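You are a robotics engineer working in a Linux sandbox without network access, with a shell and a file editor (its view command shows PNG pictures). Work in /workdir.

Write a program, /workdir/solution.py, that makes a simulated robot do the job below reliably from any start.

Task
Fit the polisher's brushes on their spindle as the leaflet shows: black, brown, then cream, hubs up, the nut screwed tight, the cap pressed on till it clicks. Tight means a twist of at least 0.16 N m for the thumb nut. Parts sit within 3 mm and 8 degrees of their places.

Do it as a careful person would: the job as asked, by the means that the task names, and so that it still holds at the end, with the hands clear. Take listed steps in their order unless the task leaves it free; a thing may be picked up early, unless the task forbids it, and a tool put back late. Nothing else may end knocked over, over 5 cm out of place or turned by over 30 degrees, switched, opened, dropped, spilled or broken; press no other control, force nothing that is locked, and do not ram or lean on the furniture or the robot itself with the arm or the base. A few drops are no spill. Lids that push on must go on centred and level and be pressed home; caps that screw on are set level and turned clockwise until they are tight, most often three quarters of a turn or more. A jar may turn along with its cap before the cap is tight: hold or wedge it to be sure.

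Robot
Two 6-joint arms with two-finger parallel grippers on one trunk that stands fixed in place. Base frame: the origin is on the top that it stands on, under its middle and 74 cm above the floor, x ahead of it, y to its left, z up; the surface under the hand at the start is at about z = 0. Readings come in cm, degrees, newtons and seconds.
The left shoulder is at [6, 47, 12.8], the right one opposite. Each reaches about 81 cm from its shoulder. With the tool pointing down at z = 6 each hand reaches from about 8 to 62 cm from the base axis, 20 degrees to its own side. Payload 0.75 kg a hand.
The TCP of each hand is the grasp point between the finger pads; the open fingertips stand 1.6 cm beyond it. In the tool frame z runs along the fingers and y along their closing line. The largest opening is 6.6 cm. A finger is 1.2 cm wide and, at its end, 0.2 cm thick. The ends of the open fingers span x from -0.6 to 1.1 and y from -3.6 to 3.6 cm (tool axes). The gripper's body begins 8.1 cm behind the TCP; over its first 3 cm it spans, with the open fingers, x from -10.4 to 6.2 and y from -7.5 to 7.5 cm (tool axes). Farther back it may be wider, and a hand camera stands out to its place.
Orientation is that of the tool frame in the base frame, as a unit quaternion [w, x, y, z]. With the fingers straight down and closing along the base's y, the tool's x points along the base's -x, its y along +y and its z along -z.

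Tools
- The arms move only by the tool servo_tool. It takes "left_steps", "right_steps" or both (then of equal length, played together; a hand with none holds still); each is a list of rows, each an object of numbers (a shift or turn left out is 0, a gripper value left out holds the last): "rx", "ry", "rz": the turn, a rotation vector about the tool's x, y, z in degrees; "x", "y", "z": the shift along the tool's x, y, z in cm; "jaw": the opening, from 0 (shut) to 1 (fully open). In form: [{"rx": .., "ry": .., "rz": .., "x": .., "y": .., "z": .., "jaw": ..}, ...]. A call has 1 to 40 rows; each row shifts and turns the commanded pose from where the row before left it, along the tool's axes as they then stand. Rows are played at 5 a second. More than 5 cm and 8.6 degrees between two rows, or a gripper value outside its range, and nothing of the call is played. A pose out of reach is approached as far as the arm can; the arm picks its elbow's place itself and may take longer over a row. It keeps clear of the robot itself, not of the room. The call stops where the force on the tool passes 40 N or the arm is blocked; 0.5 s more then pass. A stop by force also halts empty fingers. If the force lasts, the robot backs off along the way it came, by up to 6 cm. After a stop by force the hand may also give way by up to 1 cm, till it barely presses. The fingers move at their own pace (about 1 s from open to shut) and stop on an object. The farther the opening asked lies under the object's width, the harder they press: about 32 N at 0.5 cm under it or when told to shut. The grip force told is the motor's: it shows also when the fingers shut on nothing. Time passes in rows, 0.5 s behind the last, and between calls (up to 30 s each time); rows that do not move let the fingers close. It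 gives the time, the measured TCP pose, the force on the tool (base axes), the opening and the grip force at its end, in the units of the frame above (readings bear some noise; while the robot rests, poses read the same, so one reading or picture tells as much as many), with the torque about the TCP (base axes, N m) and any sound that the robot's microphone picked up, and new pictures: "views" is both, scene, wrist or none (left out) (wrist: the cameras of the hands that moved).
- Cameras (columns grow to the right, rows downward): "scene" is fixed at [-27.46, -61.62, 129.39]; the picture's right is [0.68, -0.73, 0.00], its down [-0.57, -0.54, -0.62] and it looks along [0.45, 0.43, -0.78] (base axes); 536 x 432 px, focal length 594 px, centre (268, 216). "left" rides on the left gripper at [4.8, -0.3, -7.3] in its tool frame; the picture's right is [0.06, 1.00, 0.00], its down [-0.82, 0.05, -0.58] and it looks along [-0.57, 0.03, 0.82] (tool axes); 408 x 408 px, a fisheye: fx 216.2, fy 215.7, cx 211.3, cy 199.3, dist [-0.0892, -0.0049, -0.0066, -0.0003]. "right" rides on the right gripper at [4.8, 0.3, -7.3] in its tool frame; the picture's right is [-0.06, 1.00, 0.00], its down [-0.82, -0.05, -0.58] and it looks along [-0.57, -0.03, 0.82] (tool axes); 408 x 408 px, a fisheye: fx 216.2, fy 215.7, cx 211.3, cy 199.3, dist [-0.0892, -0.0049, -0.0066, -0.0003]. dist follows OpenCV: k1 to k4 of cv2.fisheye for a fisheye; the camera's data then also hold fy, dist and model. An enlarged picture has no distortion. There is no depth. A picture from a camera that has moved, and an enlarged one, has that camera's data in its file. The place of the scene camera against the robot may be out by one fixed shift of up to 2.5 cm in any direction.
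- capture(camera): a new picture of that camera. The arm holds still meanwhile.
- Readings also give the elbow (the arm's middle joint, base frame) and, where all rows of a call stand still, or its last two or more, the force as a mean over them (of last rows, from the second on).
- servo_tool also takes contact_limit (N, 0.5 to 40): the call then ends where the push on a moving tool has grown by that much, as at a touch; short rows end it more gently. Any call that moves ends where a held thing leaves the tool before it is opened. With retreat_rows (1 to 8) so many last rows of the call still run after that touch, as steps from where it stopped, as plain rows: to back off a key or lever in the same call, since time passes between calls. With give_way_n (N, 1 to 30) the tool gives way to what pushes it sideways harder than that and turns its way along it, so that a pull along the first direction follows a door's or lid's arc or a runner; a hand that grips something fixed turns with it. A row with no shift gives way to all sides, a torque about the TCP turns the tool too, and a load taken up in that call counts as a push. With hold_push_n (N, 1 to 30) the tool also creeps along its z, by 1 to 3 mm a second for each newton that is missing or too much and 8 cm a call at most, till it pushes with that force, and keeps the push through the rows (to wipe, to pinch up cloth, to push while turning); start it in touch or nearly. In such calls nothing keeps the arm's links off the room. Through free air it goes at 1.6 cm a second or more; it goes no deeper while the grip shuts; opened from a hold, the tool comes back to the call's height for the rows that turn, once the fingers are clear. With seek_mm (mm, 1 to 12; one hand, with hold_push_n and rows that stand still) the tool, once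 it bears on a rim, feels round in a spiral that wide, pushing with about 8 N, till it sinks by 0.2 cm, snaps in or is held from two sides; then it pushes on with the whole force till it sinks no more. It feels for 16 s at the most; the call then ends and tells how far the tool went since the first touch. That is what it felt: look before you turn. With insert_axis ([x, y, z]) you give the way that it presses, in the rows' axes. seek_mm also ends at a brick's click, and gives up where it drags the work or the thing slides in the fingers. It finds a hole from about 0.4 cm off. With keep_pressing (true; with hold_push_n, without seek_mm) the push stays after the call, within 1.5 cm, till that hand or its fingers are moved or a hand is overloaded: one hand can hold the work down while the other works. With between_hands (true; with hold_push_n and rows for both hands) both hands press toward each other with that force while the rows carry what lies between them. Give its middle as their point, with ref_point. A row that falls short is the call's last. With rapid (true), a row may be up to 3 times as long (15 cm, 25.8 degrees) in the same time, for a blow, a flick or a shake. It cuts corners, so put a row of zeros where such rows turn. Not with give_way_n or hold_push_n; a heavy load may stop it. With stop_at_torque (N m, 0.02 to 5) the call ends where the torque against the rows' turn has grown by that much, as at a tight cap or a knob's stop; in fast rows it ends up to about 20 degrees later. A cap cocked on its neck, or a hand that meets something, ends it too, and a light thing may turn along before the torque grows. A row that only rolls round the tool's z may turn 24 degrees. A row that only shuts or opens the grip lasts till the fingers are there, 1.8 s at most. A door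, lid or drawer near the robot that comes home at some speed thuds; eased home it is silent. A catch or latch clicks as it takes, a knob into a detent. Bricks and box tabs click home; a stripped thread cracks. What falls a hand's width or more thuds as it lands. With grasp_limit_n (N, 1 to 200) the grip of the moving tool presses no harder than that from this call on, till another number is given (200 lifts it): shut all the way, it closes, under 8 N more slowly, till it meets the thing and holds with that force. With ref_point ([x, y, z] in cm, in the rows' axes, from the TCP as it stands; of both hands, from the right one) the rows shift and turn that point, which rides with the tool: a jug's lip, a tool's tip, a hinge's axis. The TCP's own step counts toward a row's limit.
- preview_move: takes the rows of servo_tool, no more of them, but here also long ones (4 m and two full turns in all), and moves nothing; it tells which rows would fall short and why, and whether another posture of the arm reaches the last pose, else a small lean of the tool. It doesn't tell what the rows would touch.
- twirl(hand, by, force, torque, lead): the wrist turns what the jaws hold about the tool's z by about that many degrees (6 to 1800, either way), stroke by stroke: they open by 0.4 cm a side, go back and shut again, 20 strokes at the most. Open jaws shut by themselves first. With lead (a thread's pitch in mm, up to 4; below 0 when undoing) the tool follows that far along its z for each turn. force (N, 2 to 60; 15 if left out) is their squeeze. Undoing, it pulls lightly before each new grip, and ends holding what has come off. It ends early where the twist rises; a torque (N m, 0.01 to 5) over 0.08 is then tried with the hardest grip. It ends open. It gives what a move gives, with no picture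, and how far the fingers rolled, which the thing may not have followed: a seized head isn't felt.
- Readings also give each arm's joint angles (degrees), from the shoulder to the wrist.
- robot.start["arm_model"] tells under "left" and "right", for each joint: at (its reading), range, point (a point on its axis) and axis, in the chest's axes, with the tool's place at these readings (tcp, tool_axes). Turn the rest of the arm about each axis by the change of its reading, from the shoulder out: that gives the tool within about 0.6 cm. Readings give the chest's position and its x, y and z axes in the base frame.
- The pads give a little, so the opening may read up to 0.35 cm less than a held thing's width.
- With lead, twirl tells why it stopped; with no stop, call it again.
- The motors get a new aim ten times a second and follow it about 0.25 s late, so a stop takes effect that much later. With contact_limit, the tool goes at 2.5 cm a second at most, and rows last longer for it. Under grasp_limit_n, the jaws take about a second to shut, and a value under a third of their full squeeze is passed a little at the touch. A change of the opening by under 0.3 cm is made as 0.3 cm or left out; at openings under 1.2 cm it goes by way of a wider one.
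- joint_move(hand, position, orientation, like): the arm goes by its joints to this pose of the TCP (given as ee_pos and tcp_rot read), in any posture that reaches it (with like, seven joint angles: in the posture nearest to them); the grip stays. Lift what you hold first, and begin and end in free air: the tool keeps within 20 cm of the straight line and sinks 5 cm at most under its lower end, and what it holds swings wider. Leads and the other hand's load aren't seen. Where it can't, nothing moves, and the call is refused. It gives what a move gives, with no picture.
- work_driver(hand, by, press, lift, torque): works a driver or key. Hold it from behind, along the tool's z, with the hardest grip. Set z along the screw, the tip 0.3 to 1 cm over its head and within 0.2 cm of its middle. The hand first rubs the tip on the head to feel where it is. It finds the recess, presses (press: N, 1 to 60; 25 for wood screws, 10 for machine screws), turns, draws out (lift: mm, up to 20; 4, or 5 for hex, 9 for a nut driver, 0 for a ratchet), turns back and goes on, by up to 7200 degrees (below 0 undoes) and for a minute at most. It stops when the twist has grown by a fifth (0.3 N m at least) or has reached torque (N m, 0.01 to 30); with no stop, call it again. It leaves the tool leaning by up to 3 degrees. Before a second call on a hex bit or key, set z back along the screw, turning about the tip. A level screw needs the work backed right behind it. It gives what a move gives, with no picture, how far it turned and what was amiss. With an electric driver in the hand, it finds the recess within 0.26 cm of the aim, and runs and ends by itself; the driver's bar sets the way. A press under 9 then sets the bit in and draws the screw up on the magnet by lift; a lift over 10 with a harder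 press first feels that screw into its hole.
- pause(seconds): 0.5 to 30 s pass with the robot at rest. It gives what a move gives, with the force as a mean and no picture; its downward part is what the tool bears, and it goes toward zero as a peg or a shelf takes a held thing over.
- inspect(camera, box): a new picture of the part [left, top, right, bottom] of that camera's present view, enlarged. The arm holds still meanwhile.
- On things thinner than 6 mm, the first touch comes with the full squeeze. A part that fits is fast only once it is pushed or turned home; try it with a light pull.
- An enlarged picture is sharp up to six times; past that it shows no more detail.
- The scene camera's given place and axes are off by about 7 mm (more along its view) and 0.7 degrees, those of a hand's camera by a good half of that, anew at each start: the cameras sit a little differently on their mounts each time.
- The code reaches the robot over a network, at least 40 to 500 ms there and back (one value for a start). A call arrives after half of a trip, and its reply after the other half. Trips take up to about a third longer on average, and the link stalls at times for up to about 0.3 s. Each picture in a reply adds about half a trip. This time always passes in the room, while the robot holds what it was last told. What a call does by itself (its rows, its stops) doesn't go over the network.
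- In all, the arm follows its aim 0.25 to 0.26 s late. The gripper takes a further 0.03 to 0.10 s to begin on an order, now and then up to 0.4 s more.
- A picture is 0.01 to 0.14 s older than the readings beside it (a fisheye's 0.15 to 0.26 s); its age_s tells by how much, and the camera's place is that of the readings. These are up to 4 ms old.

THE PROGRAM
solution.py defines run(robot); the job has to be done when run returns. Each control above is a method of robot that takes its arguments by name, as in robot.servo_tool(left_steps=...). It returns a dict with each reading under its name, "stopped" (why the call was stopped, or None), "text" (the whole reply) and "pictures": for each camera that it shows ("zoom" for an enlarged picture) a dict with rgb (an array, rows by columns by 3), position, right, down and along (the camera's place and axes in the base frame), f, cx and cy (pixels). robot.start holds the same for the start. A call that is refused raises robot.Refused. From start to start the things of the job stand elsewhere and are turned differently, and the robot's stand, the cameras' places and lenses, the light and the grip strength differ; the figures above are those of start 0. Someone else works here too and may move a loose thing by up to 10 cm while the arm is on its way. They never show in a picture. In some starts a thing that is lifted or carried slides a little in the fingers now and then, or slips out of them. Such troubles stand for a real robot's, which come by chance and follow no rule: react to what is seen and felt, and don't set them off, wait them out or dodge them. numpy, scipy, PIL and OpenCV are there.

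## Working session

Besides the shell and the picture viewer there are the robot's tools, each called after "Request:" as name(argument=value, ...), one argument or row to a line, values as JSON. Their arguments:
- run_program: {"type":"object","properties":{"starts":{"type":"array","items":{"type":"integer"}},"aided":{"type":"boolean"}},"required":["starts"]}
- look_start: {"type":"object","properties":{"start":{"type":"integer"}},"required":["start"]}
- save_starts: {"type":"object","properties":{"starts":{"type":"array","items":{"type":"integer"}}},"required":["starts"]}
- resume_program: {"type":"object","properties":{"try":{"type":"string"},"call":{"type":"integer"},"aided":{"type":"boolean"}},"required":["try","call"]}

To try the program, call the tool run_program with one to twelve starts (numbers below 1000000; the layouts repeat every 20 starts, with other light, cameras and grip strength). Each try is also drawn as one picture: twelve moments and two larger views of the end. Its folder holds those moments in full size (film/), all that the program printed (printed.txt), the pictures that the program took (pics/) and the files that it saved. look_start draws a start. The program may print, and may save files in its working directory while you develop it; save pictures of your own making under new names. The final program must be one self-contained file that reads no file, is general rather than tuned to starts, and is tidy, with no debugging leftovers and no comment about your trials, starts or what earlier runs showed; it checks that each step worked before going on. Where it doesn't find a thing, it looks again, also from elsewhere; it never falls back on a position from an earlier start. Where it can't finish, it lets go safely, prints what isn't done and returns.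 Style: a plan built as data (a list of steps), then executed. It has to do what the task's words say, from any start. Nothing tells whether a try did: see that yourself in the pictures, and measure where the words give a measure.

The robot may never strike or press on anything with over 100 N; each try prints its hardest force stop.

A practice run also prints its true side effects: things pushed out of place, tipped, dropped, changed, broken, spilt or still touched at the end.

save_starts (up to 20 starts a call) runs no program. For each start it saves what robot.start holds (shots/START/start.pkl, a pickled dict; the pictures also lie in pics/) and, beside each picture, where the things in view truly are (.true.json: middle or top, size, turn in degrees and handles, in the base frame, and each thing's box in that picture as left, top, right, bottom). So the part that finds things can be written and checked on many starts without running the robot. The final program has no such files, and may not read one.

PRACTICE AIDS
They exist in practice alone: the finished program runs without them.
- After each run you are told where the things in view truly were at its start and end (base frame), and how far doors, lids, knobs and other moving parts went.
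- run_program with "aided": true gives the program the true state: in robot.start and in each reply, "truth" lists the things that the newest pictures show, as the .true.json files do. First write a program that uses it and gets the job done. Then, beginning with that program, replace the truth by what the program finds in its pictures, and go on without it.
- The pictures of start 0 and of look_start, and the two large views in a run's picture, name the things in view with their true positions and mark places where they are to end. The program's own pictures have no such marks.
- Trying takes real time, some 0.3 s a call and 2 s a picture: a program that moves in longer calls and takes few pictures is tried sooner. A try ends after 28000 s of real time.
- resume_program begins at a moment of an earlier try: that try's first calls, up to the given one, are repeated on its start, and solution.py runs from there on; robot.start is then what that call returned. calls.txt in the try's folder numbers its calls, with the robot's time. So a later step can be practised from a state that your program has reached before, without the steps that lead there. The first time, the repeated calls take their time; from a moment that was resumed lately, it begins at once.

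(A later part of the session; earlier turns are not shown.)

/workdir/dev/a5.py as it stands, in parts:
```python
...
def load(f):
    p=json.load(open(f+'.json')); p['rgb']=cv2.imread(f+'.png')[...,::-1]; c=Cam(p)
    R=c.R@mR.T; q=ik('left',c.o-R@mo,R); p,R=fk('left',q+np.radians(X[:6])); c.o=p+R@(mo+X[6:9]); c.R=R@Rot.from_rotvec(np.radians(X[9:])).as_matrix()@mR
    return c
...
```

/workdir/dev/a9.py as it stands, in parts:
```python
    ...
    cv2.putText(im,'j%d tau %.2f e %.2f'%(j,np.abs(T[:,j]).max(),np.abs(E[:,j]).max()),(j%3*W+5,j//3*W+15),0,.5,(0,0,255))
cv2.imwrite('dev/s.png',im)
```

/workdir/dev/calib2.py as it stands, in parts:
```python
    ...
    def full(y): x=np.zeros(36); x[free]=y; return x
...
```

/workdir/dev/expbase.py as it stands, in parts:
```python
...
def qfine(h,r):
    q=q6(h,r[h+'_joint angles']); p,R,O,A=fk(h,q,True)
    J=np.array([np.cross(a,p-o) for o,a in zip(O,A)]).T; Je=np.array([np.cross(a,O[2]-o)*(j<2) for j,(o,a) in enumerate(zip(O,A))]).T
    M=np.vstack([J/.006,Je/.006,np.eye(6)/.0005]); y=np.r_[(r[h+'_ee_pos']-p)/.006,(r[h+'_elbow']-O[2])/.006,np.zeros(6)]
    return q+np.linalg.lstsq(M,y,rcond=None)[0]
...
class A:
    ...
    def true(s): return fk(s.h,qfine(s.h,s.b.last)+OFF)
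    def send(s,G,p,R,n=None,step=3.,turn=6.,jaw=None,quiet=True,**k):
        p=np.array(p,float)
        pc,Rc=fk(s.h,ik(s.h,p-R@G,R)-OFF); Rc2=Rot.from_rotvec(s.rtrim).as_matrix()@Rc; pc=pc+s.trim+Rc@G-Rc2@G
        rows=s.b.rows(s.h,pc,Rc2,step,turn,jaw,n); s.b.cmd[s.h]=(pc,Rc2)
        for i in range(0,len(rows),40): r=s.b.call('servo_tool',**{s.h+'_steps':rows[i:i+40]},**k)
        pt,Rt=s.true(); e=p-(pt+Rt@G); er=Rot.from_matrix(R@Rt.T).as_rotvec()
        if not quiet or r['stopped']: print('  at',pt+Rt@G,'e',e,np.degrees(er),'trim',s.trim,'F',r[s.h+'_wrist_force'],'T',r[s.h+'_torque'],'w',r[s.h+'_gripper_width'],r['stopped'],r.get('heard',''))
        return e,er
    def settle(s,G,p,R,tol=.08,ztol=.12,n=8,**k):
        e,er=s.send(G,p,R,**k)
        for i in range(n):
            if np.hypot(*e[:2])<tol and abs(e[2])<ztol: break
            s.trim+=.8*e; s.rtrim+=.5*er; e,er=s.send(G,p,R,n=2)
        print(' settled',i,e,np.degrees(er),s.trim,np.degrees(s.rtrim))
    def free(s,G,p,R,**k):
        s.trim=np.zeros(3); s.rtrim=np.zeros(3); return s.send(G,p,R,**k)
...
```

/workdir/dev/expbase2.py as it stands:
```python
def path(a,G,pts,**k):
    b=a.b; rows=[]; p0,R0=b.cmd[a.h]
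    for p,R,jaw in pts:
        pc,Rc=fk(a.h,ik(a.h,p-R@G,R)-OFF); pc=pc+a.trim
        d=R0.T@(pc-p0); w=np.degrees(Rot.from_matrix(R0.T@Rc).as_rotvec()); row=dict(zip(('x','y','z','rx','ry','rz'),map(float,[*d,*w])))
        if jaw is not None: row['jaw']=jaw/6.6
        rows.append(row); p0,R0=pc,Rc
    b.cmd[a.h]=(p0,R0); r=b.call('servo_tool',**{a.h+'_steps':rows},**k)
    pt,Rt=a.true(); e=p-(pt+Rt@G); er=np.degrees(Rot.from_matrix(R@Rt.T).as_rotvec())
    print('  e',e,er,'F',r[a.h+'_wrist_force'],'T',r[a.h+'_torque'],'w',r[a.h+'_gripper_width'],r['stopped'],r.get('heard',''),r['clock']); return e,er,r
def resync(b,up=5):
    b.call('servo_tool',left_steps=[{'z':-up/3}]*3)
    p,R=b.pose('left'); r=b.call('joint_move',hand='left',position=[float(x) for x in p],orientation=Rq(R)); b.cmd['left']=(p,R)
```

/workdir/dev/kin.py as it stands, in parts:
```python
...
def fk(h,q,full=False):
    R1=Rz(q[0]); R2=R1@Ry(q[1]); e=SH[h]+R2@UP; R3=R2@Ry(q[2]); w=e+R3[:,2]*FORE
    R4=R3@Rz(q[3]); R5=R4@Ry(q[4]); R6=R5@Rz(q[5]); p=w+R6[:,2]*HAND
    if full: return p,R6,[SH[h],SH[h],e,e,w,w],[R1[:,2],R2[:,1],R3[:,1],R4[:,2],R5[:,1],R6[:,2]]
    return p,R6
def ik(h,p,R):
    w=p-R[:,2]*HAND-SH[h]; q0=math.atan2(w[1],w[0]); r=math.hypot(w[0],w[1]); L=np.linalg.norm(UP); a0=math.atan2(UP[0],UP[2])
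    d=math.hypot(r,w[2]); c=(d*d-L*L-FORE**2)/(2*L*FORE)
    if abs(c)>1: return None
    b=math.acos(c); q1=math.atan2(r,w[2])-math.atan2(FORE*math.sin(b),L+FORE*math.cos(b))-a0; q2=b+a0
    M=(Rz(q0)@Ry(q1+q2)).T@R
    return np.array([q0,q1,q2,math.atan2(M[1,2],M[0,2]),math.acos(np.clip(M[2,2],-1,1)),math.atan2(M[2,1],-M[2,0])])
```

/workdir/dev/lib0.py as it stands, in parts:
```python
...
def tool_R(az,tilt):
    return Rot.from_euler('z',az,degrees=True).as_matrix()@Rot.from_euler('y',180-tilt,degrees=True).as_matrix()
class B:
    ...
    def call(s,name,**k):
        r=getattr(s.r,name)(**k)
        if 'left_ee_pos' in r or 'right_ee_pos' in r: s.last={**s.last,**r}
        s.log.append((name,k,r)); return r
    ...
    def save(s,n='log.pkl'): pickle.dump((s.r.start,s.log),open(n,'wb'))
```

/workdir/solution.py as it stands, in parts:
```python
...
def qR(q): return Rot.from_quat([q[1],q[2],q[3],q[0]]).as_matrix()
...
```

Request:
resume_program(
  try="017_start0",
  call=303,
  aided=true,
)

```text
start 0: the program ran to its end; ended at 466 s after 21 calls; force stops 0; side effects: bs nut is still touched; picture: runs/018_start0/film.png
truly, at the start (base frame, cm): brush flange middle [15.5, 7.2, 0.5], turned 165.0 degrees; wheel brush middle [54.2, 12.6, 1.8], turned -71.0 degrees; spacer ring middle [43.5, 22.8, 0.6], turned 107.0 degrees; wheel brush middle [41.7, -16.9, 1.8], turned -144.0 degrees; spacer ring middle [54.2, -2.3, 0.6], turned 39.0 degrees; wheel brush middle [39.8, 37.0, 1.8], turned -168.0 degrees; brush flange middle [44.8, -29.4, 0.5], turned 19.0 degrees; ball bearing middle [16.0, -2.0, 0.5], turned 19.0 degrees; thumb nut middle [25.8, 21.1, 0.7], turned -137.0 degrees; end cap middle [29.6, 1.4, 0.8], turned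 84.0 degrees
truly, at the end (base frame, cm): brush flange middle [15.5, 7.2, 0.5], turned 165.0 degrees; wheel brush middle [54.2, 12.6, 1.8], turned -71.0 degrees; spacer ring middle [43.5, 22.8, 0.6], turned 107.0 degrees; wheel brush middle [41.7, -16.9, 1.8], turned -144.0 degrees; spacer ring middle [54.2, -2.3, 0.6], turned 39.0 degrees; wheel brush middle [39.8, 37.0, 1.8], turned -168.0 degrees; brush flange middle [44.8, -29.4, 0.5], turned 19.0 degrees; ball bearing middle [35.8, 1.0, 18.6], turned 8.0 degrees; thumb nut middle [35.8, 1.0, 19.7], turned -131.0 degrees; end cap middle [35.8, 1.0, 21.6], turned 51.0 degrees; leaflet middle [70.9, -19.6, 13.3], turned -86.0 degrees
 jaw 1.78 32.2 None
0 [35.95  1.25 22.11] 31.4 [3.41, -6.14, 2.75] 1.78 None None {'name': 'end cap', 'centre': [35.8, 1.1, 21.7], 'size': [1.9, 1.9, 1.6], 'yaw': 47.0, 'tilt': 2, 'foot_top_z': [20.9, 22.6]}
3 [35.93  1.27 22.12] 31.5 [5.7, -9.36, 5.83] 1.78 None None {'name': 'end cap', 'centre': [35.8, 1.1, 21.7], 'size': [1.9, 1.9, 1.6], 'yaw': 46.0, 'tilt': 2, 'foot_top_z': [20.9, 22.6]}
6 [35.92  1.27 22.11] 31.5 [6.24, -11.76, 4.95] 1.76 None None {'name': 'end cap', 'centre': [35.7, 1.0, 21.7], 'size': [1.9, 1.9, 1.6], 'yaw': 48.0, 'tilt': 2, 'foot_top_z': [20.9, 22.5]}
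9 [35.9   1.3  22.09] 31.4 [7.92, -13.73, 8.96] 1.74 None None {'name': 'end cap', 'centre': [35.7, 1.0, 21.7], 'size': [1.9, 1.9, 1.6], 'yaw': 49.0, 'tilt': 1, 'foot_top_z': [20.9, 22.5]}
12 [35.91  1.29 22.05] 31.3 [8.8, -15.08, 10.21] 1.74 None None {'name': 'end cap', 'centre': [35.7, 1.0, 21.7], 'size': [1.9, 1.9, 1.6], 'yaw': 50.0, 'tilt': 1, 'foot_top_z': [20.9, 22.5]}
15 [35.9   1.33 21.92] 31.1 [10.07, -17.53, 13.28] 1.74 None snap {'name': 'end cap', 'centre': [35.8, 1.0, 21.6], 'size': [1.9, 1.9, 1.6], 'yaw': 51.0, 'tilt': 2, 'foot_top_z': [20.7, 22.4]}
18 [35.79  1.46 21.8 ] 30.5 [9.57, -17.58, 16.77] 1.74 None None {'name': 'end cap', 'centre': [35.8, 1.0, 21.6], 'size': [1.9, 1.9, 1.6], 'yaw': 52.0, 'tilt': 2, 'foot_top_z': [20.7, 22.4]}
21 [35.75  1.59 21.63] 29.9 [9.91, -17.82, 18.81] 1.74 None None {'name': 'end cap', 'centre': [35.8, 1.0, 21.6], 'size': [1.9, 1.9, 1.6], 'yaw': 51.0, 'tilt': 3, 'foot_top_z': [20.7, 22.4]}
24 [35.58  1.82 21.37] 29.0 [7.95, -15.62, 22.73] 1.65 None None {'name': 'end cap', 'centre': [35.8, 1.0, 21.6], 'size': [1.9, 1.9, 1.6], 'yaw': 52.0, 'tilt': 2, 'foot_top_z': [20.7, 22.4]}
27 [34.77  2.3  20.98] 27.0 [1.64, -7.31, 28.22] 0.0 stopped in row 4 (left hand): the held thing left the tool; the commanded pose is now the measured one None {'name': 'end cap', 'centre': [35.8, 1.0, 21.6], 'size': [1.9, 1.9, 1.6], 'yaw': 51.0, 'tilt': 0, 'foot_top_z': [20.8, 22.4]}
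```

```bash
cd /workdir; cat runs/018_start0/printed.txt | sed "s/'size.*'yaw'//" | cut -c1-200
```

```text
 jaw 1.78 32.2 None
0 [35.95  1.25 22.11] 31.4 [3.41, -6.14, 2.75] 1.78 None None {'name': 'end cap', 'centre': [35.8, 1.1, 21.7], : 47.0, 'tilt': 2, 'foot_top_z': [20.9, 22.6]}
3 [35.93  1.27 22.12] 31.5 [5.7, -9.36, 5.83] 1.78 None None {'name': 'end cap', 'centre': [35.8, 1.1, 21.7], : 46.0, 'tilt': 2, 'foot_top_z': [20.9, 22.6]}
6 [35.92  1.27 22.11] 31.5 [6.24, -11.76, 4.95] 1.76 None None {'name': 'end cap', 'centre': [35.7, 1.0, 21.7], : 48.0, 'tilt': 2, 'foot_top_z': [20.9, 22.5]}
9 [35.9   1.3  22.09] 31.4 [7.92, -13.73, 8.96] 1.74 None None {'name': 'end cap', 'centre': [35.7, 1.0, 21.7], : 49.0, 'tilt': 1, 'foot_top_z': [20.9, 22.5]}
12 [35.91  1.29 22.05] 31.3 [8.8, -15.08, 10.21] 1.74 None None {'name': 'end cap', 'centre': [35.7, 1.0, 21.7], : 50.0, 'tilt': 1, 'foot_top_z': [20.9, 22.5]}
15 [35.9   1.33 21.92] 31.1 [10.07, -17.53, 13.28] 1.74 None snap {'name': 'end cap', 'centre': [35.8, 1.0, 21.6], : 51.0, 'tilt': 2, 'foot_top_z': [20.7, 22.4]}
18 [35.79  1.46 21.8 ] 30.5 [9.57, -17.58, 16.77] 1.74 None None {'name': 'end cap', 'centre': [35.8, 1.0, 21.6], : 52.0, 'tilt': 2, 'foot_top_z': [20.7, 22.4]}
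21 [35.75  1.59 21.63] 29.9 [9.91, -17.82, 18.81] 1.74 None None {'name': 'end cap', 'centre': [35.8, 1.0, 21.6], : 51.0, 'tilt': 3, 'foot_top_z': [20.7, 22.4]}
24 [35.58  1.82 21.37] 29.0 [7.95, -15.62, 22.73] 1.65 None None {'name': 'end cap', 'centre': [35.8, 1.0, 21.6], : 52.0, 'tilt': 2, 'foot_top_z': [20.7, 22.4]}
27 [34.77  2.3  20.98] 27.0 [1.64, -7.31, 28.22] 0.0 stopped in row 4 (left hand): the held thing left the tool; the commanded pose is now the measured one None {'name': 'end cap', 'centre': [35.8, 1.
```

```bash
cd /workdir; cat > dev/exp10.py <<'E'
KJ=np.array([43,265,227,10,37,10.4])
def run(robot):
    b=B(robot); a=A(b,'left'); rng=np.random.default_rng(0)
    try:
     for T,tl in (([22,40,0.],25),([48,30,0.],10)):
      G=np.array([.5,0,1.6]); T=np.array(T); R=tool_R(np.degrees(np.arctan2(T[1]-47,T[0]-6)),tl)
      a.free(G,T+[0,0,15],R,jaw=0); a.free(G,T+[0,0,3],R); a.settle(G,T+[0,0,.7],R); a.send(G,T-[0,0,.3],R,step=.3)
      q0=ik('left',*b.cmd['left'])
      p,R,O,Ax=fk('left',qfine('left',b.last),True); J=np.array([np.cross(x,p+R@G-o) for o,x in zip(O,Ax)]).T/100
      for k in range(24):
        fz=[3,6,12,18,24,27][k] if k<6 else rng.uniform(14,27); F=np.r_[rng.uniform(-.2,.2,2)*fz*(k>5),-fz]
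        pc,Rc=fk('left',q0+J.T@F/KJ)
        rows=b.rows('left',pc,Rc,n=3); b.cmd['left']=(pc,Rc); r=b.call('servo_tool',left_steps=rows+[{'x':0}]*4)
        pt,Rt=a.true(); print(F,pt+Rt@G,np.degrees(np.arccos(-Rt[2,2])).round(1),r['left_mean force'],r['left_torque'],r['stopped'])
        if r['stopped']: break
      a.free(G,T+[0,0,15],R)
    finally: b.save()
E
cat dev/lib0.py dev/kin.py dev/cam.py dev/expbase.py dev/expbase2.py dev/exp10.py > solution.py
```

```text
(no output)
```

Request:
run_program(
  starts=[0,20],
)

```text
start 0: the program crashed; ended at 71 s after 41 calls; force stops 0; side effects: none; picture: runs/019_start0/film.png
truly, at the start (base frame, cm): brush flange middle [15.5, 7.2, 0.5], turned 165.0 degrees; wheel brush middle [54.2, 12.6, 1.8], turned -71.0 degrees; spacer ring middle [43.5, 22.8, 0.6], turned 107.0 degrees; wheel brush middle [41.7, -16.9, 1.8], turned -144.0 degrees; spacer ring middle [54.2, -2.3, 0.6], turned 39.0 degrees; wheel brush middle [39.8, 37.0, 1.8], turned -168.0 degrees; brush flange middle [44.8, -29.4, 0.5], turned 19.0 degrees; ball bearing middle [16.0, -2.0, 0.5], turned 19.0 degrees; thumb nut middle [25.8, 21.1, 0.7], turned -137.0 degrees; end cap middle [29.6, 1.4, 0.8], turned 84.0 degrees
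truly, at the end (base frame, cm): brush flange middle [15.5, 7.2, 0.5], turned 165.0 degrees; wheel brush middle [54.2, 12.6, 1.8], turned -71.0 degrees; spacer ring middle [43.5, 22.8, 0.6], turned 107.0 degrees; wheel brush middle [41.7, -16.9, 1.8], turned -144.0 degrees; spacer ring middle [54.2, -2.3, 0.6], turned 39.0 degrees; wheel brush middle [39.8, 37.0, 1.8], turned -168.0 degrees; brush flange middle [44.8, -29.4, 0.5], turned 19.0 degrees; ball bearing middle [16.0, -2.0, 0.5], turned 19.0 degrees; thumb nut middle [25.8, 21.1, 0.7], turned -137.0 degrees; end cap middle [29.6, 1.4, 0.8], turned 84.0 degrees
-1.02   4.38 -22.  ] [21.23 39.38  2.99] 26.2 [2.55, -1.1, -0.41] [-0.03, -0.1, 0.0] None
[  1.99   1.61 -26.75] [21.08 39.57  2.88] 25.8 [2.89, -1.05, -0.32] [-0.04, -0.07, 0.02] None
[ -1.02  -3.35 -22.95] [21.33 40.38  2.72] 25.2 [-1.72, 1.37, 0.4] [-0.01, 0.09, 0.02] None
[  0.24  -1.77 -23.38] [21.27 40.08  2.73] 25.4 [-1.45, 0.27, 1.3] [0.03, 0.06, -0.01] None
[  3.17   3.53 -20.32] [20.95 39.3   2.65] 25.3 [-1.96, 1.19, 1.11] [-0.02, 0.1, -0.04] None
[  0.53  -1.33 -18.65] [21.33 39.98  2.67] 25.3 [-1.4, 0.63, -0.28] [-0.04, 0.01, 0.04] None
[ -1.41  -0.94 -21.73] [21.3  40.07  2.72] 25.3 [2.16, -0.64, -1.6] [-0.09, -0.06, 0.03] None
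[ -2.79   1.26 -25.57] [21.29 39.77  3.06] 26.4 [3.02, -1.09, -0.38] [-0.05, -0.11, -0.03] None
[  2.01   1.73 -15.09] [21.23 39.58  2.53] 25.2 [-1.98, 0.43, 1.27] [0.06, 0.08, 0.0] None
[  2.58  -3.02 -17.11] [21.47 40.15  2.5 ] 25.1 [-0.93, 0.25, 0.21] [0.04, -0.02, -0.02] None
[ -2.57  -0.36 -18.37] [21.46 39.99  2.64] 25.4 [1.57, -1.19, -1.96] [-0.01, -0.07, 0.01] None
[ -2.62  -4.36 -24.35] [21.43 40.54  2.84] 25.5 [1.76, -0.4, -1.78] [-0.07, -0.06, 0.04] None
[ -2.32  -3.15 -19.26] [21.47 40.35  2.72] 25.4 [-2.55, 0.65, 0.86] [0.09, 0.09, -0.04] None
[ -1.73   1.48 -21.54] [21.24 39.7   2.94] 26.0 [1.57, -1.13, -1.15] [-0.01, -0.12, -0.03] None
Traceback (most recent call last):
  File "solution.py", line 169, in run
    a.free(G,T+[0,0,15],R,jaw=0); a.free(G,T+[0,0,3],R); a.settle(G,T+[0,0,.7],R); a.send(G,T-[0,0,.3],R,step=.3)
                                                         ~~~~~~~~^^^^^^^^^^^^^^^^
  File "solution.py", line 102, in settle
    s.trim+=.8*e; s.rtrim+=.5*er; e,er=s.send(G,p,R,n=2)
                                       ~~~~~~^^^^^^^^^^^
  File "solution.py", line 94, in send
    for i in range(0,len(rows),40): r=s.b.call('servo_tool',**{s.h+'_steps':rows[i:i+40]},**k)
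                                      ~~~~~~~~^^^^^^^^^^^^^^^^^^^^^^^^^^^^^^^^^^^^^^^^^^^^^^^^
  File "solution.py", line 14, in call
    r=getattr(s.r,name)(**k)
Refused: row 1 steps farther than a row can; nothing moved

start 20: the program crashed; ended at 77 s after 41 calls; force stops 0; side effects: none; picture: runs/019_start20/film.png
truly, at the start (base frame, cm): brush flange middle [15.5, 7.2, 0.5], turned 165.0 degrees; wheel brush middle [54.2, 12.6, 1.8], turned -71.0 degrees; spacer ring middle [43.5, 22.8, 0.6], turned 107.0 degrees; wheel brush middle [41.7, -16.9, 1.8], turned -144.0 degrees; spacer ring middle [54.2, -2.3, 0.6], turned 39.0 degrees; wheel brush middle [39.8, 37.0, 1.8], turned -168.0 degrees; brush flange middle [44.8, -29.4, 0.5], turned 19.0 degrees; ball bearing middle [16.0, -2.0, 0.5], turned 19.0 degrees; thumb nut middle [25.8, 21.1, 0.7], turned -137.0 degrees; end cap middle [29.6, 1.4, 0.8], turned 84.0 degrees
truly, at the end (base frame, cm): brush flange middle [15.5, 7.2, 0.5], turned 165.0 degrees; wheel brush middle [54.2, 12.6, 1.8], turned -71.0 degrees; spacer ring middle [43.5, 22.8, 0.6], turned 107.0 degrees; wheel brush middle [41.7, -16.9, 1.8], turned -144.0 degrees; spacer ring middle [54.2, -2.3, 0.6], turned 39.0 degrees; wheel brush middle [39.8, 37.0, 1.8], turned -168.0 degrees; brush flange middle [44.8, -29.4, 0.5], turned 19.0 degrees; ball bearing middle [16.0, -2.0, 0.5], turned 19.0 degrees; thumb nut middle [25.8, 21.1, 0.7], turned -137.0 degrees; end cap middle [29.6, 1.4, 0.8], turned 84.0 degrees
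 None
[ -1.02   4.38 -22.  ] [21.22 39.68  2.74] 25.9 [2.3, -1.14, -0.25] [-0.02, -0.07, -0.01] None
[  1.99   1.61 -26.75] [21.14 39.87  2.74] 25.6 [2.79, -1.7, -0.34] [0.03, -0.09, -0.01] None
[ -1.02  -3.35 -22.95] [21.5  40.53  2.72] 25.7 [0.36, 0.56, 0.66] [-0.04, 0.07, 0.01] None
[  0.24  -1.77 -23.38] [21.37 40.27  2.72] 25.7 [-0.29, 0.62, 0.77] [0.03, 0.08, -0.02] None
[  3.17   3.53 -20.32] [21.03 39.6   2.59] 25.4 [-0.64, -0.34, 0.96] [0.04, 0.0, -0.05] None
[  0.53  -1.33 -18.65] [21.42 40.17  2.52] 25.4 [-1.66, 1.35, 1.15] [0.03, 0.11, 0.0] None
[ -1.41  -0.94 -21.73] [21.45 40.23  2.76] 26.0 [2.5, -1.34, -1.05] [-0.02, -0.08, 0.04] None
[ -2.79   1.26 -25.57] [21.27 40.03  2.98] 26.4 [2.64, -1.7, -0.38] [0.0, -0.09, 0.01] None
[  2.01   1.73 -15.09] [21.19 39.95  2.34] 24.9 [-2.64, 0.47, 0.58] [0.06, 0.08, 0.0] None
[  2.58  -3.02 -17.11] [21.41 40.38  2.32] 24.8 [-1.28, 1.22, 0.2] [-0.05, 0.02, 0.01] None
[ -2.57  -0.36 -18.37] [21.47 40.23  2.62] 25.6 [1.75, -1.52, -1.37] [0.04, -0.09, -0.03] None
[ -2.62  -4.36 -24.35] [21.54 40.66  2.78] 25.9 [2.71, -1.18, -1.03] [-0.03, -0.1, 0.02] None
[ -2.32  -3.15 -19.26] [21.68 40.5   2.68] 26.0 [-1.93, 0.72, 1.28] [0.08, 0.08, 0.0] None
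[ -1.73   1.48 -21.54] [21.32 40.07  2.76] 25.8 [2.18, -1.4, -1.32] [-0.03, -0.04, -0.02] None
Traceback (most recent call last):
  File "solution.py", line 169, in run
    a.free(G,T+[0,0,15],R,jaw=0); a.free(G,T+[0,0,3],R); a.settle(G,T+[0,0,.7],R); a.send(G,T-[0,0,.3],R,step=.3)
                                                         ~~~~~~~~^^^^^^^^^^^^^^^^
  File "solution.py", line 102, in settle
    s.trim+=.8*e; s.rtrim+=.5*er; e,er=s.send(G,p,R,n=2)
                                       ~~~~~~^^^^^^^^^^^
  File "solution.py", line 94, in send
    for i in range(0,len(rows),40): r=s.b.call('servo_tool',**{s.h+'_steps':rows[i:i+40]},**k)
                                      ~~~~~~~~^^^^^^^^^^^^^^^^^^^^^^^^^^^^^^^^^^^^^^^^^^^^^^^^
  File "solution.py", line 14, in call
    r=getattr(s.r,name)(**k)
Refused: row 1 steps farther than a row can; nothing moved
```

```bash
cd /workdir; ls runs; cat runs/019_start0/printed.txt | cut -c1-200
```

```text
002_start0
003_start0
004_start0
005_start0
006_start0
007_start0
008_start0
009_start0
010_start0
011_start0
012_start0
013_start0
014_start0
015_start0
016_start0
017_start0
018_start0
019_start0
019_start20
 settled 7 [-0.05  0.25 -1.94] [ 0.61  0.35 -0.21] [ -0.72   1.73 -13.06] [ 2.45  1.63 -0.89]
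[ 0. -0. -3.] [21.96 39.76  2.56] 25.2 [2.61, -1.17, -0.81] [-0.01, -0.07, 0.0] None
[-0. -0. -6.] [21.9  39.74  2.65] 25.4 [2.75, -1.73, -0.88] [-0.01, -0.12, -0.02] None
[  0.   0. -12.] [21.66 39.84  2.83] 25.6 [3.1, -1.07, -0.3] [-0.07, -0.11, 0.05] None
[  0.   0. -18.] [21.39 39.79  2.94] 25.7 [2.79, -1.84, -0.18] [-0.02, -0.11, 0.02] None
[  0.   0. -24.] [21.2  39.89  3.05] 25.7 [2.99, -0.68, 0.02] [-0.06, -0.09, 0.04] None
[  0.  -0. -27.] [21.16 39.9   3.01] 25.6 [2.84, -0.84, -0.28] [-0.06, -0.07, 0.03] None
[ -4.69   2.31 -25.15] [21.2  39.75  3.19] 26.3 [0.22, -0.9, 0.65] [0.02, -0.02, -0.01] None
[  2.37   0.27 -16.28] [21.37 39.82  2.6 ] 25.1 [-1.46, 0.44, 1.54] [0.07, 0.11, -0.06] None
[ -0.55  -3.38 -17.9 ] [21.6  40.35  2.6 ] 25.2 [-0.41, 0.13, 0.05] [0.06, 0.09, -0.02] None
[  1.07   0.92 -15.62] [21.39 39.77  2.62] 25.3 [-1.55, 0.94, 1.06] [0.0, 0.1, 0.0] None
[ -1.02   4.38 -22.  ] [21.23 39.38  2.99] 26.2 [2.55, -1.1, -0.41] [-0.03, -0.1, 0.0] None
[  1.99   1.61 -26.75] [21.08 39.57  2.88] 25.8 [2.89, -1.05, -0.32] [-0.04, -0.07, 0.02] None
[ -1.02  -3.35 -22.95] [21.33 40.38  2.72] 25.2 [-1.72, 1.37, 0.4] [-0.01, 0.09, 0.02] None
[  0.24  -1.77 -23.38] [21.27 40.08  2.73] 25.4 [-1.45, 0.27, 1.3] [0.03, 0.06, -0.01] None
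[  3.17   3.53 -20.32] [20.95 39.3   2.65] 25.3 [-1.96, 1.19, 1.11] [-0.02, 0.1, -0.04] None
[  0.53  -1.33 -18.65] [21.33 39.98  2.67] 25.3 [-1.4, 0.63, -0.28] [-0.04, 0.01, 0.04] None
[ -1.41  -0.94 -21.73] [21.3  40.07  2.72] 25.3 [2.16, -0.64, -1.6] [-0.09, -0.06, 0.03] None
[ -2.79   1.26 -25.57] [21.29 39.77  3.06] 26.4 [3.02, -1.09, -0.38] [-0.05, -0.11, -0.03] None
[  2.01   1.73 -15.09] [21.23 39.58  2.53] 25.2 [-1.98, 0.43, 1.27] [0.06, 0.08, 0.0] None
[  2.58  -3.02 -17.11] [21.47 40.15  2.5 ] 25.1 [-0.93, 0.25, 0.21] [0.04, -0.02, -0.02] None
[ -2.57  -0.36 -18.37] [21.46 39.99  2.64] 25.4 [1.57, -1.19, -1.96] [-0.01, -0.07, 0.01] None
[ -2.62  -4.36 -24.35] [21.43 40.54  2.84] 25.5 [1.76, -0.4, -1.78] [-0.07, -0.06, 0.04] None
[ -2.32  -3.15 -19.26] [21.47 40.35  2.72] 25.4 [-2.55, 0.65, 0.86] [0.09, 0.09, -0.04] None
[ -1.73   1.48 -21.54] [21.24 39.7   2.94] 26.0 [1.57, -1.13, -1.15] [-0.01, -0.12, -0.03] None
Traceback (most recent call last):
  File "solution.py", line 169, in run
    a.free(G,T+[0,0,15],R,jaw=0); a.free(G,T+[0,0,3],R); a.settle(G,T+[0,0,.7],R); a.send(G,T-[0,0,.3],R,step=.3)
                                                         ~~~~~~~~^^^^^^^^^^^^^^^^
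  File "solution.py", line 102, in settle
    s.trim+=.8*e; s.rtrim+=.5*er; e,er=s.send(G,p,R,n=2)
                                       ~~~~~~^^^^^^^^^^^
  File "solution.py", line 94, in send
    for i in range(0,len(rows),40): r=s.b.call('servo_tool',**{s.h+'_steps':rows[i:i+40]},**k)
                                      ~~~~~~~~^^^^^^^^^^^^^^^^^^^^^^^^^^^^^^^^^^^^^^^^^^^^^^^^
  File "solution.py", line 14, in call
    r=getattr(s.r,name)(**k)
Refused: row 1 steps farther than a row can; nothing moved
```

```bash
cd /workdir; python3 - <<'E'
import pickle
s,log=pickle.load(open('runs/019_start0/log.pkl','rb'))
base=set(log[0][2].keys())
for i,(n,k,r) in enumerate(log):
    extra=[l for l in r['text'].split('\n') if not l.startswith(('left_','right_','chest','clock','left joints'))]
    print(i,len(k['left_steps']),r['left_ee_pos'],r['left_joint angles'],extra)
E
```

```text
0 10 [21.21, 39.44, 16.93] [22.4, -55.7, 0.0, 145.0, 3.8, 66.0, -1.0] []
1 5 [21.65, 39.58, 4.99] [22.9, -45.3, 0.0, 165.5, 3.8, 34.7, -0.1] []
2 1 [21.63, 39.61, 4.57] [22.9, -44.4, 0.0, 166.2, 3.9, 33.1, -0.2] ["left hand out of reach, approached as far as the arm can: row 1 (row 1: the arm would meet the robot's body; short by 1.9 cm and 1.0 degrees)"]
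3 2 [21.6, 39.64, 4.4] [22.9, -44.2, 0.0, 166.5, 3.9, 32.5, -0.2] ["left hand out of reach, approached as far as the arm can: row 1 (row 1: the arm would meet the robot's body; short by 0.8 cm and 0.0 degrees)"]
4 2 [21.59, 39.64, 4.38] [22.9, -44.2, 0.0, 166.5, 3.9, 32.5, -0.2] ["left hand out of reach, approached as far as the arm can: row 1 (row 1: the arm would meet the robot's body; short by 0.8 cm and 0.0 degrees)"]
5 2 [21.57, 39.65, 4.36] [22.9, -44.2, 0.0, 166.5, 3.9, 32.5, -0.2] ["left hand out of reach, approached as far as the arm can: row 1 (row 1: the arm would meet the robot's body; short by 0.9 cm and 0.0 degrees)"]
6 2 [21.58, 39.64, 4.33] [22.9, -44.2, 0.0, 166.6, 3.9, 32.5, -0.2] ["left hand out of reach, approached as far as the arm can: row 1 (row 1: the arm would meet the robot's body; short by 0.8 cm and 0.0 degrees)"]
7 2 [21.57, 39.64, 4.31] [22.9, -44.2, 0.0, 166.6, 3.9, 32.5, -0.2] ["left hand out of reach, approached as far as the arm can: row 1 (row 1: the arm would meet the robot's body; short by 0.9 cm and 0.0 degrees)"]
8 2 [21.55, 39.65, 4.3] [22.9, -44.1, 0.0, 166.6, 3.9, 32.5, -0.2] ["left hand out of reach, approached as far as the arm can: row 1 (row 1: the arm would meet the robot's body; short by 0.8 cm and 0.0 degrees)"]
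9 2 [21.54, 39.65, 4.29] [22.9, -44.1, 0.0, 166.6, 3.9, 32.5, -0.2] ["left hand out of reach, approached as far as the arm can: row 1 (row 1: the arm would meet the robot's body; short by 0.8 cm and 0.0 degrees)"]
10 2 [21.52, 39.65, 4.26] [22.9, -44.1, 0.0, 166.7, 3.9, 32.4, -0.2] ["left hand out of reach, approached as far as the arm can: row 1 (row 1: the arm would meet the robot's body; short by 0.8 cm and 0.0 degrees)"]
11 4 [21.49, 39.67, 4.22] [22.9, -43.9, 0.0, 166.7, 3.9, 32.4, -0.4] []
12 7 [21.42, 39.66, 4.19] [23.2, -44.1, 0.0, 166.7, 3.7, 32.5, 0.2] []
13 7 [21.36, 39.63, 4.3] [22.8, -44.5, 0.0, 166.8, 4.5, 32.9, -1.5] []
14 7 [21.12, 39.71, 4.45] [22.9, -46.0, 0.0, 166.9, 4.4, 34.1, -0.8] []
15 7 [20.83, 39.64, 4.58] [23.1, -47.4, 0.0, 167.1, 4.8, 35.0, -1.4] []
16 7 [20.63, 39.72, 4.68] [23.2, -48.4, 0.0, 167.2, 4.6, 36.0, -0.8] []
17 7 [20.6, 39.73, 4.64] [23.2, -48.4, 0.0, 167.3, 4.6, 36.1, -0.8] []
18 7 [20.62, 39.59, 4.82] [23.4, -49.1, 0.0, 167.3, 4.7, 36.0, -1.3] []
19 7 [20.86, 39.66, 4.26] [21.9, -46.1, 0.0, 167.3, 6.5, 34.2, -4.3] []
20 7 [21.02, 40.19, 4.2] [23.2, -46.1, 0.0, 167.3, 1.7, 34.2, 1.9] []
21 7 [20.88, 39.61, 4.25] [22.4, -46.1, 0.0, 167.3, 5.8, 34.1, -2.9] []
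22 7 [20.71, 39.24, 4.66] [22.6, -47.8, 0.0, 167.4, 7.6, 34.9, -4.8] []
23 7 [20.57, 39.42, 4.55] [22.0, -48.0, 0.0, 167.5, 7.8, 35.4, -5.1] []
24 7 [20.74, 40.19, 4.32] [23.5, -47.5, 0.0, 167.5, 1.8, 35.4, 2.4] []
25 7 [20.69, 39.91, 4.33] [24.2, -47.4, 0.0, 167.5, 2.3, 35.1, 1.8] []
26 7 [20.46, 39.15, 4.32] [23.1, -46.8, 0.0, 167.5, 7.8, 34.8, -4.6] []
27 7 [20.78, 39.83, 4.3] [23.1, -46.8, 0.0, 167.4, 4.1, 34.6, -0.4] []
28 7 [20.74, 39.91, 4.35] [23.2, -47.2, 0.0, 167.4, 3.6, 35.0, 0.2] []
29 7 [20.72, 39.62, 4.67] [23.7, -48.5, 0.0, 167.5, 4.1, 35.3, -0.3] []
30 7 [20.72, 39.45, 4.18] [23.1, -46.1, 0.0, 167.5, 6.1, 34.0, -3.1] []
31 7 [20.92, 40.0, 4.11] [23.2, -45.9, 0.0, 167.5, 2.8, 34.0, 0.8] []
32 7 [20.87, 39.85, 4.26] [24.1, -46.5, 0.0, 167.4, 2.3, 34.1, 1.7] []
33 7 [20.79, 40.38, 4.43] [24.6, -47.9, 0.0, 167.5, -0.6, 35.6, 5.7] []
34 7 [20.86, 40.21, 4.29] [24.6, -47.1, 0.0, 167.4, 0.0, 34.9, 4.7] []
35 7 [20.67, 39.55, 4.55] [24.1, -48.0, 0.0, 167.4, 3.9, 35.1, 0.2] []
36 10 [21.09, 39.17, 32.23] [15.0, -49.8, 0.0, 113.8, 10.6, 89.7, -1.3] []
37 10 [47.84, 29.68, 33.88] [19.8, 17.2, 0.0, 45.8, 6.4, 105.5, 1.6] []
38 5 [48.53, 28.96, 21.21] [20.7, 12.9, 0.0, 77.1, 5.4, 79.5, 1.1] []
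39 1 [48.55, 28.93, 19.13] [20.7, 12.8, 0.0, 81.1, 5.4, 75.1, 1.0] []
```

```bash
cd /workdir; sed -i 's/(\[22,40,0.\],25),(\[48,30,0.\],10)/([30,28,0.],25),([53,27,0.],10)/' dev/exp10.py; cat dev/lib0.py dev/kin.py dev/cam.py dev/expbase.py dev/expbase2.py dev/exp10.py > solution.py
```

```text
(no output)
```

Request:
run_program(
  starts=[0,20],
  aided=true,
)

```text
start 0: the program crashed; ended at 23 s after 13 calls; force stops 1, the hardest at 54 N; side effects: none; picture: runs/020_start0/film.png
truly, at the start (base frame, cm): brush flange middle [15.5, 7.2, 0.5], turned 165.0 degrees; wheel brush middle [54.2, 12.6, 1.8], turned -71.0 degrees; spacer ring middle [43.5, 22.8, 0.6], turned 107.0 degrees; wheel brush middle [41.7, -16.9, 1.8], turned -144.0 degrees; spacer ring middle [54.2, -2.3, 0.6], turned 39.0 degrees; wheel brush middle [39.8, 37.0, 1.8], turned -168.0 degrees; brush flange middle [44.8, -29.4, 0.5], turned 19.0 degrees; ball bearing middle [16.0, -2.0, 0.5], turned 19.0 degrees; thumb nut middle [25.8, 21.1, 0.7], turned -137.0 degrees; end cap middle [29.6, 1.4, 0.8], turned 84.0 degrees
truly, at the end (base frame, cm): brush flange middle [15.5, 7.2, 0.5], turned 165.0 degrees; wheel brush middle [54.2, 12.6, 1.8], turned -71.0 degrees; spacer ring middle [43.5, 22.8, 0.6], turned 107.0 degrees; wheel brush middle [41.7, -16.9, 1.8], turned -144.0 degrees; spacer ring middle [54.2, -2.3, 0.6], turned 39.0 degrees; wheel brush middle [39.8, 37.0, 1.8], turned -168.0 degrees; brush flange middle [44.8, -29.4, 0.5], turned 19.0 degrees; ball bearing middle [16.0, -2.0, 0.5], turned 19.0 degrees; thumb nut middle [25.8, 21.1, 0.7], turned -137.0 degrees; end cap middle [29.6, 1.4, 0.8], turned 84.0 degrees
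 settled 1 [-0.05  0.03 -0.03] [ 0.17  0.25 -0.17] [-0.1   0.33 -0.4 ] [0.27 0.11 0.2 ]
[ 0. -0. -3.] [29.99 27.96  0.1 ] 25.8 [-9.4, 7.15, 28.24] [0.17, 0.31, 0.01] None
[-0. -0. -6.] [30.01 27.98  0.11] 25.8 [-4.32, 2.41, 22.71] [0.02, -0.07, 0.01] None
[  0.   0. -12.] [30.01 27.99  0.11] 25.6 [1.41, -2.07, 19.59] [-0.14, -0.16, 0.03] None
[  0.   0. -18.] [30.02 28.01  0.11] 25.6 [1.3, -1.76, 28.34] [-0.08, -0.11, -0.01] None
[  0.   0. -24.] [30.04 28.    0.08] 25.4 [5.03, -4.64, 30.55] [-0.15, -0.18, 0.04] None
[  0.  -0. -27.] [30.04 28.02  0.07] 25.1 [11.38, -10.0, 24.22] [-0.23, -0.37, -0.06] None
[ -4.69   2.31 -25.15] [29.98 28.06  0.07] 24.6 [17.39, -12.63, 26.81] [-0.25, -0.44, -0.06] None
Traceback (most recent call last):
  File "solution.py", line 176, in run
    pt,Rt=a.true(); print(F,pt+Rt@G,np.degrees(np.arccos(-Rt[2,2])).round(1),r['left_mean force'],r['left_torque'],r['stopped'])
                                                                             ~^^^^^^^^^^^^^^^^^^^
KeyError: 'left_mean force'

start 20: the program ran to its end; ended at 100 s after 49 calls; force stops 2, the hardest at 45 N; side effects: none; picture: runs/020_start20/film.png
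truly, at the start (base frame, cm): brush flange middle [15.5, 7.2, 0.5], turned 165.0 degrees; wheel brush middle [54.2, 12.6, 1.8], turned -71.0 degrees; spacer ring middle [43.5, 22.8, 0.6], turned 107.0 degrees; wheel brush middle [41.7, -16.9, 1.8], turned -144.0 degrees; spacer ring middle [54.2, -2.3, 0.6], turned 39.0 degrees; wheel brush middle [39.8, 37.0, 1.8], turned -168.0 degrees; brush flange middle [44.8, -29.4, 0.5], turned 19.0 degrees; ball bearing middle [16.0, -2.0, 0.5], turned 19.0 degrees; thumb nut middle [25.8, 21.1, 0.7], turned -137.0 degrees; end cap middle [29.6, 1.4, 0.8], turned 84.0 degrees
truly, at the end (base frame, cm): brush flange middle [15.5, 7.2, 0.5], turned 165.0 degrees; wheel brush middle [54.2, 12.6, 1.8], turned -71.0 degrees; spacer ring middle [43.5, 22.8, 0.6], turned 107.0 degrees; wheel brush middle [41.7, -16.9, 1.8], turned -144.0 degrees; spacer ring middle [54.2, -2.3, 0.6], turned 39.0 degrees; wheel brush middle [39.8, 37.0, 1.8], turned -168.0 degrees; brush flange middle [44.8, -29.4, 0.5], turned 19.0 degrees; ball bearing middle [16.0, -2.0, 0.5], turned 19.0 degrees; thumb nut middle [25.8, 21.1, 0.7], turned -137.0 degrees; end cap middle [29.6, 1.4, 0.8], turned 84.0 degrees
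 -13.04, 18.58] [-0.33, -0.28, 0.0] None
[  1.99   1.61 -26.75] [29.84 28.22  0.08] 24.1 [3.9, -8.46, 24.59] [-0.05, -0.01, -0.05] None
[ -1.02  -3.35 -22.95] [29.82 28.23  0.07] 24.2 [5.39, 4.19, 28.4] [0.29, 0.09, -0.03] None
[  0.24  -1.77 -23.38] [29.82 28.23  0.1 ] 24.3 [2.8, 1.43, 27.69] [0.02, -0.13, -0.03] None
[  3.17   3.53 -20.32] [29.83 28.21  0.1 ] 24.4 [-1.31, -8.87, 22.76] [-0.08, 0.11, 0.08] None
[  0.53  -1.33 -18.65] [29.81 28.21  0.1 ] 24.4 [1.38, 0.66, 20.03] [-0.03, -0.09, -0.09] None
[ -1.41  -0.94 -21.73] [29.82 28.23  0.11] 24.3 [7.77, -1.63, 20.07] [-0.03, -0.32, -0.08] None
[ -2.79   1.26 -25.57] [29.84 28.24  0.08] 24.1 [12.43, -8.68, 21.24] [-0.21, -0.34, -0.01] None
[  2.01   1.73 -15.09] [29.8  28.21  0.09] 24.3 [-6.53, 0.11, 26.06] [0.09, 0.26, 0.0] None
[  2.58  -3.02 -17.11] [29.78 28.21  0.06] 24.6 [-6.93, 9.14, 28.96] [0.21, 0.16, -0.08] None
[ -2.57  -0.36 -18.37] [29.8  28.26  0.09] 24.6 [7.14, -0.07, 21.61] [0.01, -0.16, -0.09] None
[ -2.62  -4.36 -24.35] [29.7  28.2   0.09] 24.2 [11.8, 1.52, 20.0] [0.09, -0.2, -0.03] None
[ -2.32  -3.15 -19.26] [29.69 28.19  0.08] 24.2 [7.74, 2.76, 20.8] [0.05, -0.12, -0.03] None
[ -1.73   1.48 -21.54] [29.71 28.19  0.09] 24.2 [8.82, -7.52, 18.1] [-0.2, -0.26, -0.01] None
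 settled 2 [-0.06 -0.02 -0.05] [ 0.41  0.34 -0.24] [-0.34  0.4  -1.38] [1.16 0.48 0.11]
[-0.  0. -3.] [53.07 27.03 -0.13] 10.6 [-1.22, 0.83, 8.67] [0.0, 0.0, -0.02] None
[-0. -0. -6.] [53.07 27.02 -0.14] 10.5 [1.34, -0.86, 12.36] [0.04, 0.08, -0.01] None
[  0.   0. -12.] [53.08 27.02 -0.14] 10.5 [2.57, -1.64, 14.7] [-0.09, -0.11, 0.03] None
[ -0.   0. -18.] [53.08 27.02 -0.14] 10.5 [7.21, -4.12, 21.29] [0.06, 0.06, 0.05] None
[ -0.  -0. -24.] [53.08 27.01 -0.14] 10.6 [5.84, -4.17, 24.56] [-0.11, -0.15, 0.02] None
[  0.   0. -27.] [53.06 27.03 -0.16] 10.5 [8.93, -5.26, 28.96] [0.0, -0.06, 0.04] None
[ -0.42   2.72 -26.34] [53.06 27.02 -0.14] 10.7 [11.39, -11.95, 25.45] [-0.19, -0.2, 0.09] None
[  0.24   2.34 -20.47] [53.07 27.   -0.13] 10.7 [4.73, -8.5, 22.58] [-0.03, -0.15, -0.01] None
[  1.82   1.64 -19.39] [53.07 27.   -0.15] 10.7 [3.01, -6.96, 26.2] [0.08, 0.15, 0.03] None
[ -4.02   2.39 -26.12] [52.9  27.14 -0.14] 10.0 [15.08, -9.42, 24.46] [-0.02, -0.23, -0.02] None
[  4.88  -5.06 -26.06] [52.89 27.14 -0.12] 10.2 [-2.37, 7.43, 39.54] [-0.03, -0.07, 0.01] stopped in row 5 (left hand): the force on the tool passed its limit at 45 N (the readings are from after the stop); the commanded pose is now the measured one
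```

```bash
cd /workdir; cat > dev/a10.py <<'E'
exec(open('solution.py').read())
for run in ('020_start0','020_start20'):
  s,log=pickle.load(open(f'runs/{run}/log.pkl','rb')); h='left'
  p=np.array(s['left_ee_pos']);R=qR(s['left_tcp_rot']); D=[]
  for n,k,r in log:
    for w in k[h+'_steps']:
        p=p+R@[w.get(x,0) for x in 'xyz']; R=R@Rot.from_rotvec(np.radians([w.get(x,0) for x in ('rx','ry','rz')])).as_matrix()
    if 'reach' in r['text'] or r['stopped']: print('!',r['stopped'])
    if len(k[h+'_steps'])==7 and 'left_mean force' in r:
        qc=ik(h,p,R); q=qfine(h,r); pt,Rt,O,Ax=fk(h,q,True); F=np.array(r[h+'_mean force']); T=np.array(r[h+'_torque'])
        D.append((qc-q,[np.cross(a,pt-o)@F/100+a@T for o,a in zip(O,Ax)],F))
  for part in (D[:24],D[24:]):
    if len(part)<5: continue
    E=np.array([d[0] for d in part]);T=np.array([d[1] for d in part]); out=[]
    for j in range(6):
        A_=np.c_[E[:,j],np.ones(len(T))]; x=np.linalg.lstsq(A_,T[:,j],rcond=None)[0]; out.append((round(-x[0]),round(np.corrcoef(E[:,j],T[:,j])[0,1],2)))
    print(run,[(int(a),float(b)) for a,b in out])
E
python3 dev/a10.py; cut -c1-150 runs/020_start0/printed.txt | sed -n '1,12p;26,36p'
```

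```text
! stopped in row 4 (left hand): the force on the tool passed its limit at 54 N (the readings are from after the stop); the commanded pose is now the measured one
020_start0 [(30, -0.73), (177, -0.89), (275, -1.0), (-3, 0.33), (121, -0.97), (3, -0.44)]
! stopped in row 4 (left hand): the force on the tool passed its limit at 45 N (the readings are from after the stop); the commanded pose is now the measured one
! stopped in row 5 (left hand): the force on the tool passed its limit at 45 N (the readings are from after the stop); the commanded pose is now the measured one
020_start20 [(70, -0.98), (229, -0.92), (289, -0.97), (19, -0.78), (100, -0.93), (2, -0.32)]
020_start20 [(75, -0.99), (260, -0.94), (273, -0.95), (38, -0.91), (87, -0.88), (1, -0.14)]
 settled 1 [-0.05  0.03 -0.03] [ 0.17  0.25 -0.17] [-0.1   0.33 -0.4 ] [0.27 0.11 0.2 ]
[ 0. -0. -3.] [29.99 27.96  0.1 ] 25.8 [-9.4, 7.15, 28.24] [0.17, 0.31, 0.01] None
[-0. -0. -6.] [30.01 27.98  0.11] 25.8 [-4.32, 2.41, 22.71] [0.02, -0.07, 0.01] None
[  0.   0. -12.] [30.01 27.99  0.11] 25.6 [1.41, -2.07, 19.59] [-0.14, -0.16, 0.03] None
[  0.   0. -18.] [30.02 28.01  0.11] 25.6 [1.3, -1.76, 28.34] [-0.08, -0.11, -0.01] None
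[  0.   0. -24.] [30.04 28.    0.08] 25.4 [5.03, -4.64, 30.55] [-0.15, -0.18, 0.04] None
[  0.  -0. -27.] [30.04 28.02  0.07] 25.1 [11.38, -10.0, 24.22] [-0.23, -0.37, -0.06] None
[ -4.69   2.31 -25.15] [29.98 28.06  0.07] 24.6 [17.39, -12.63, 26.81] [-0.25, -0.44, -0.06] None
Traceback (most recent call last):
```

```bash
cd /workdir; cat > dev/truth.py <<'E'
import json,glob,numpy as np
SP={0:(35.8,1.0),1:(28.8,2.5),2:(36,1.7),3:(33.4,10.4),4:(29.4,14.6),5:(30,3.4),6:(29.6,13.4),7:(35.5,12.1),8:(34.5,.9),9:(35.5,2.3),10:(29.9,-12),11:(36.6,10.8),12:(38.1,5.5),13:(32.1,4.5),14:(36.5,8.4),15:(25,20.9),16:(35.1,-8),17:(30.1,-1.6),18:(34.5,2.2),19:(36.3,-.5)}
def things(s):
    out={}
    for f in glob.glob(f'shots/{s%20}/pics/*.true.json'):
        for t in json.load(open(f))['things']: out[(t['name'],tuple(t['centre']))]=t
    return list(out.values())
E
cat > dev/a11.py <<'E'
import sys; sys.path.insert(0,'dev')
from truth import *
import cv2
W=300;sc=2.0;ims=[]
for s in range(20):
    im=np.full((220,W,3),255,'u1'); P=lambda x,y:(int(W/2-y*sc),int(195-x*sc))
    T=things(s)
    for sy in (47,-47): cv2.circle(im,P(6,sy),20,(0,0,0),1); cv2.circle(im,P(6,sy),int(62*sc),(200,200,200),1)
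    cv2.circle(im,P(0,0),10,(0,0,0),-1)
    cv2.circle(im,P(*SP[s]),int(5.2*sc),(255,0,255),1)
    n=0
    for t in T:
        c=t['centre']
        if t['name']=='leaflet':
            a=np.radians(t['yaw']); d=np.array([np.cos(a),np.sin(a)])*t['size'][0]/2; cv2.line(im,P(*(c[:2]+d)),P(*(c[:2]-d)),(255,0,0),2); L=t
        else:
            n+=1; cv2.circle(im,P(*c[:2]),int(t['size'][0]/2*sc+.5),{'wheel brush':(0,120,0),'end cap':(0,0,0),'thumb nut':(0,180,220),'ball bearing':(255,0,0),'spacer ring':(0,0,255),'brush flange':(128,128,128)}.get(t['name'],(0,255,0)),-1)
    cv2.putText(im,f'{s} n={n}',(3,12),0,.45,(0,0,0)); cv2.rectangle(im,(0,0),(W-1,219),(0,0,0)); ims.append(im)
    print(s,n,set(t['foot_top_z'][0] for t in T),[ (t['centre'],t['size'],t['yaw'],t['tilt']) for t in T if t['name']=='leaflet'])
cv2.imwrite('dev/s.png',np.vstack([np.hstack(ims[i:i+4]) for i in range(0,20,4)]))
E
rm -f dev/s.png; python3 dev/a11.py
```

```text
0 10 {0.0} []
1 10 {0.0} []
2 10 {0.0} []
3 10 {0.0} []
4 10 {0.0} []
5 10 {0.0} []
6 10 {0.0} []
7 10 {0.0} []
8 10 {0.0} [([62.3, -34.4, 13.3], [42.0, 19.3, 26.5], -102.0, 0)]
9 10 {0.0} []
10 10 {0.0} []
11 10 {0.0} []
12 10 {0.0} []
13 10 {0.0} [([63.8, -29.9, 13.3], [42.0, 19.3, 26.5], -83.0, 0)]
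14 10 {0.0} []
15 10 {0.0} []
16 10 {0.0} []
17 10 {0.0} [([55.0, -25.7, 13.3], [42.0, 19.3, 26.5], -80.0, 0)]
18 10 {0.0} [([61.6, -36.2, 13.3], [42.0, 19.3, 26.5], -100.0, 0)]
19 10 {0.0} [([61.3, -32.8, 13.3], [42.0, 19.3, 26.5], -90.0, 0)]
```

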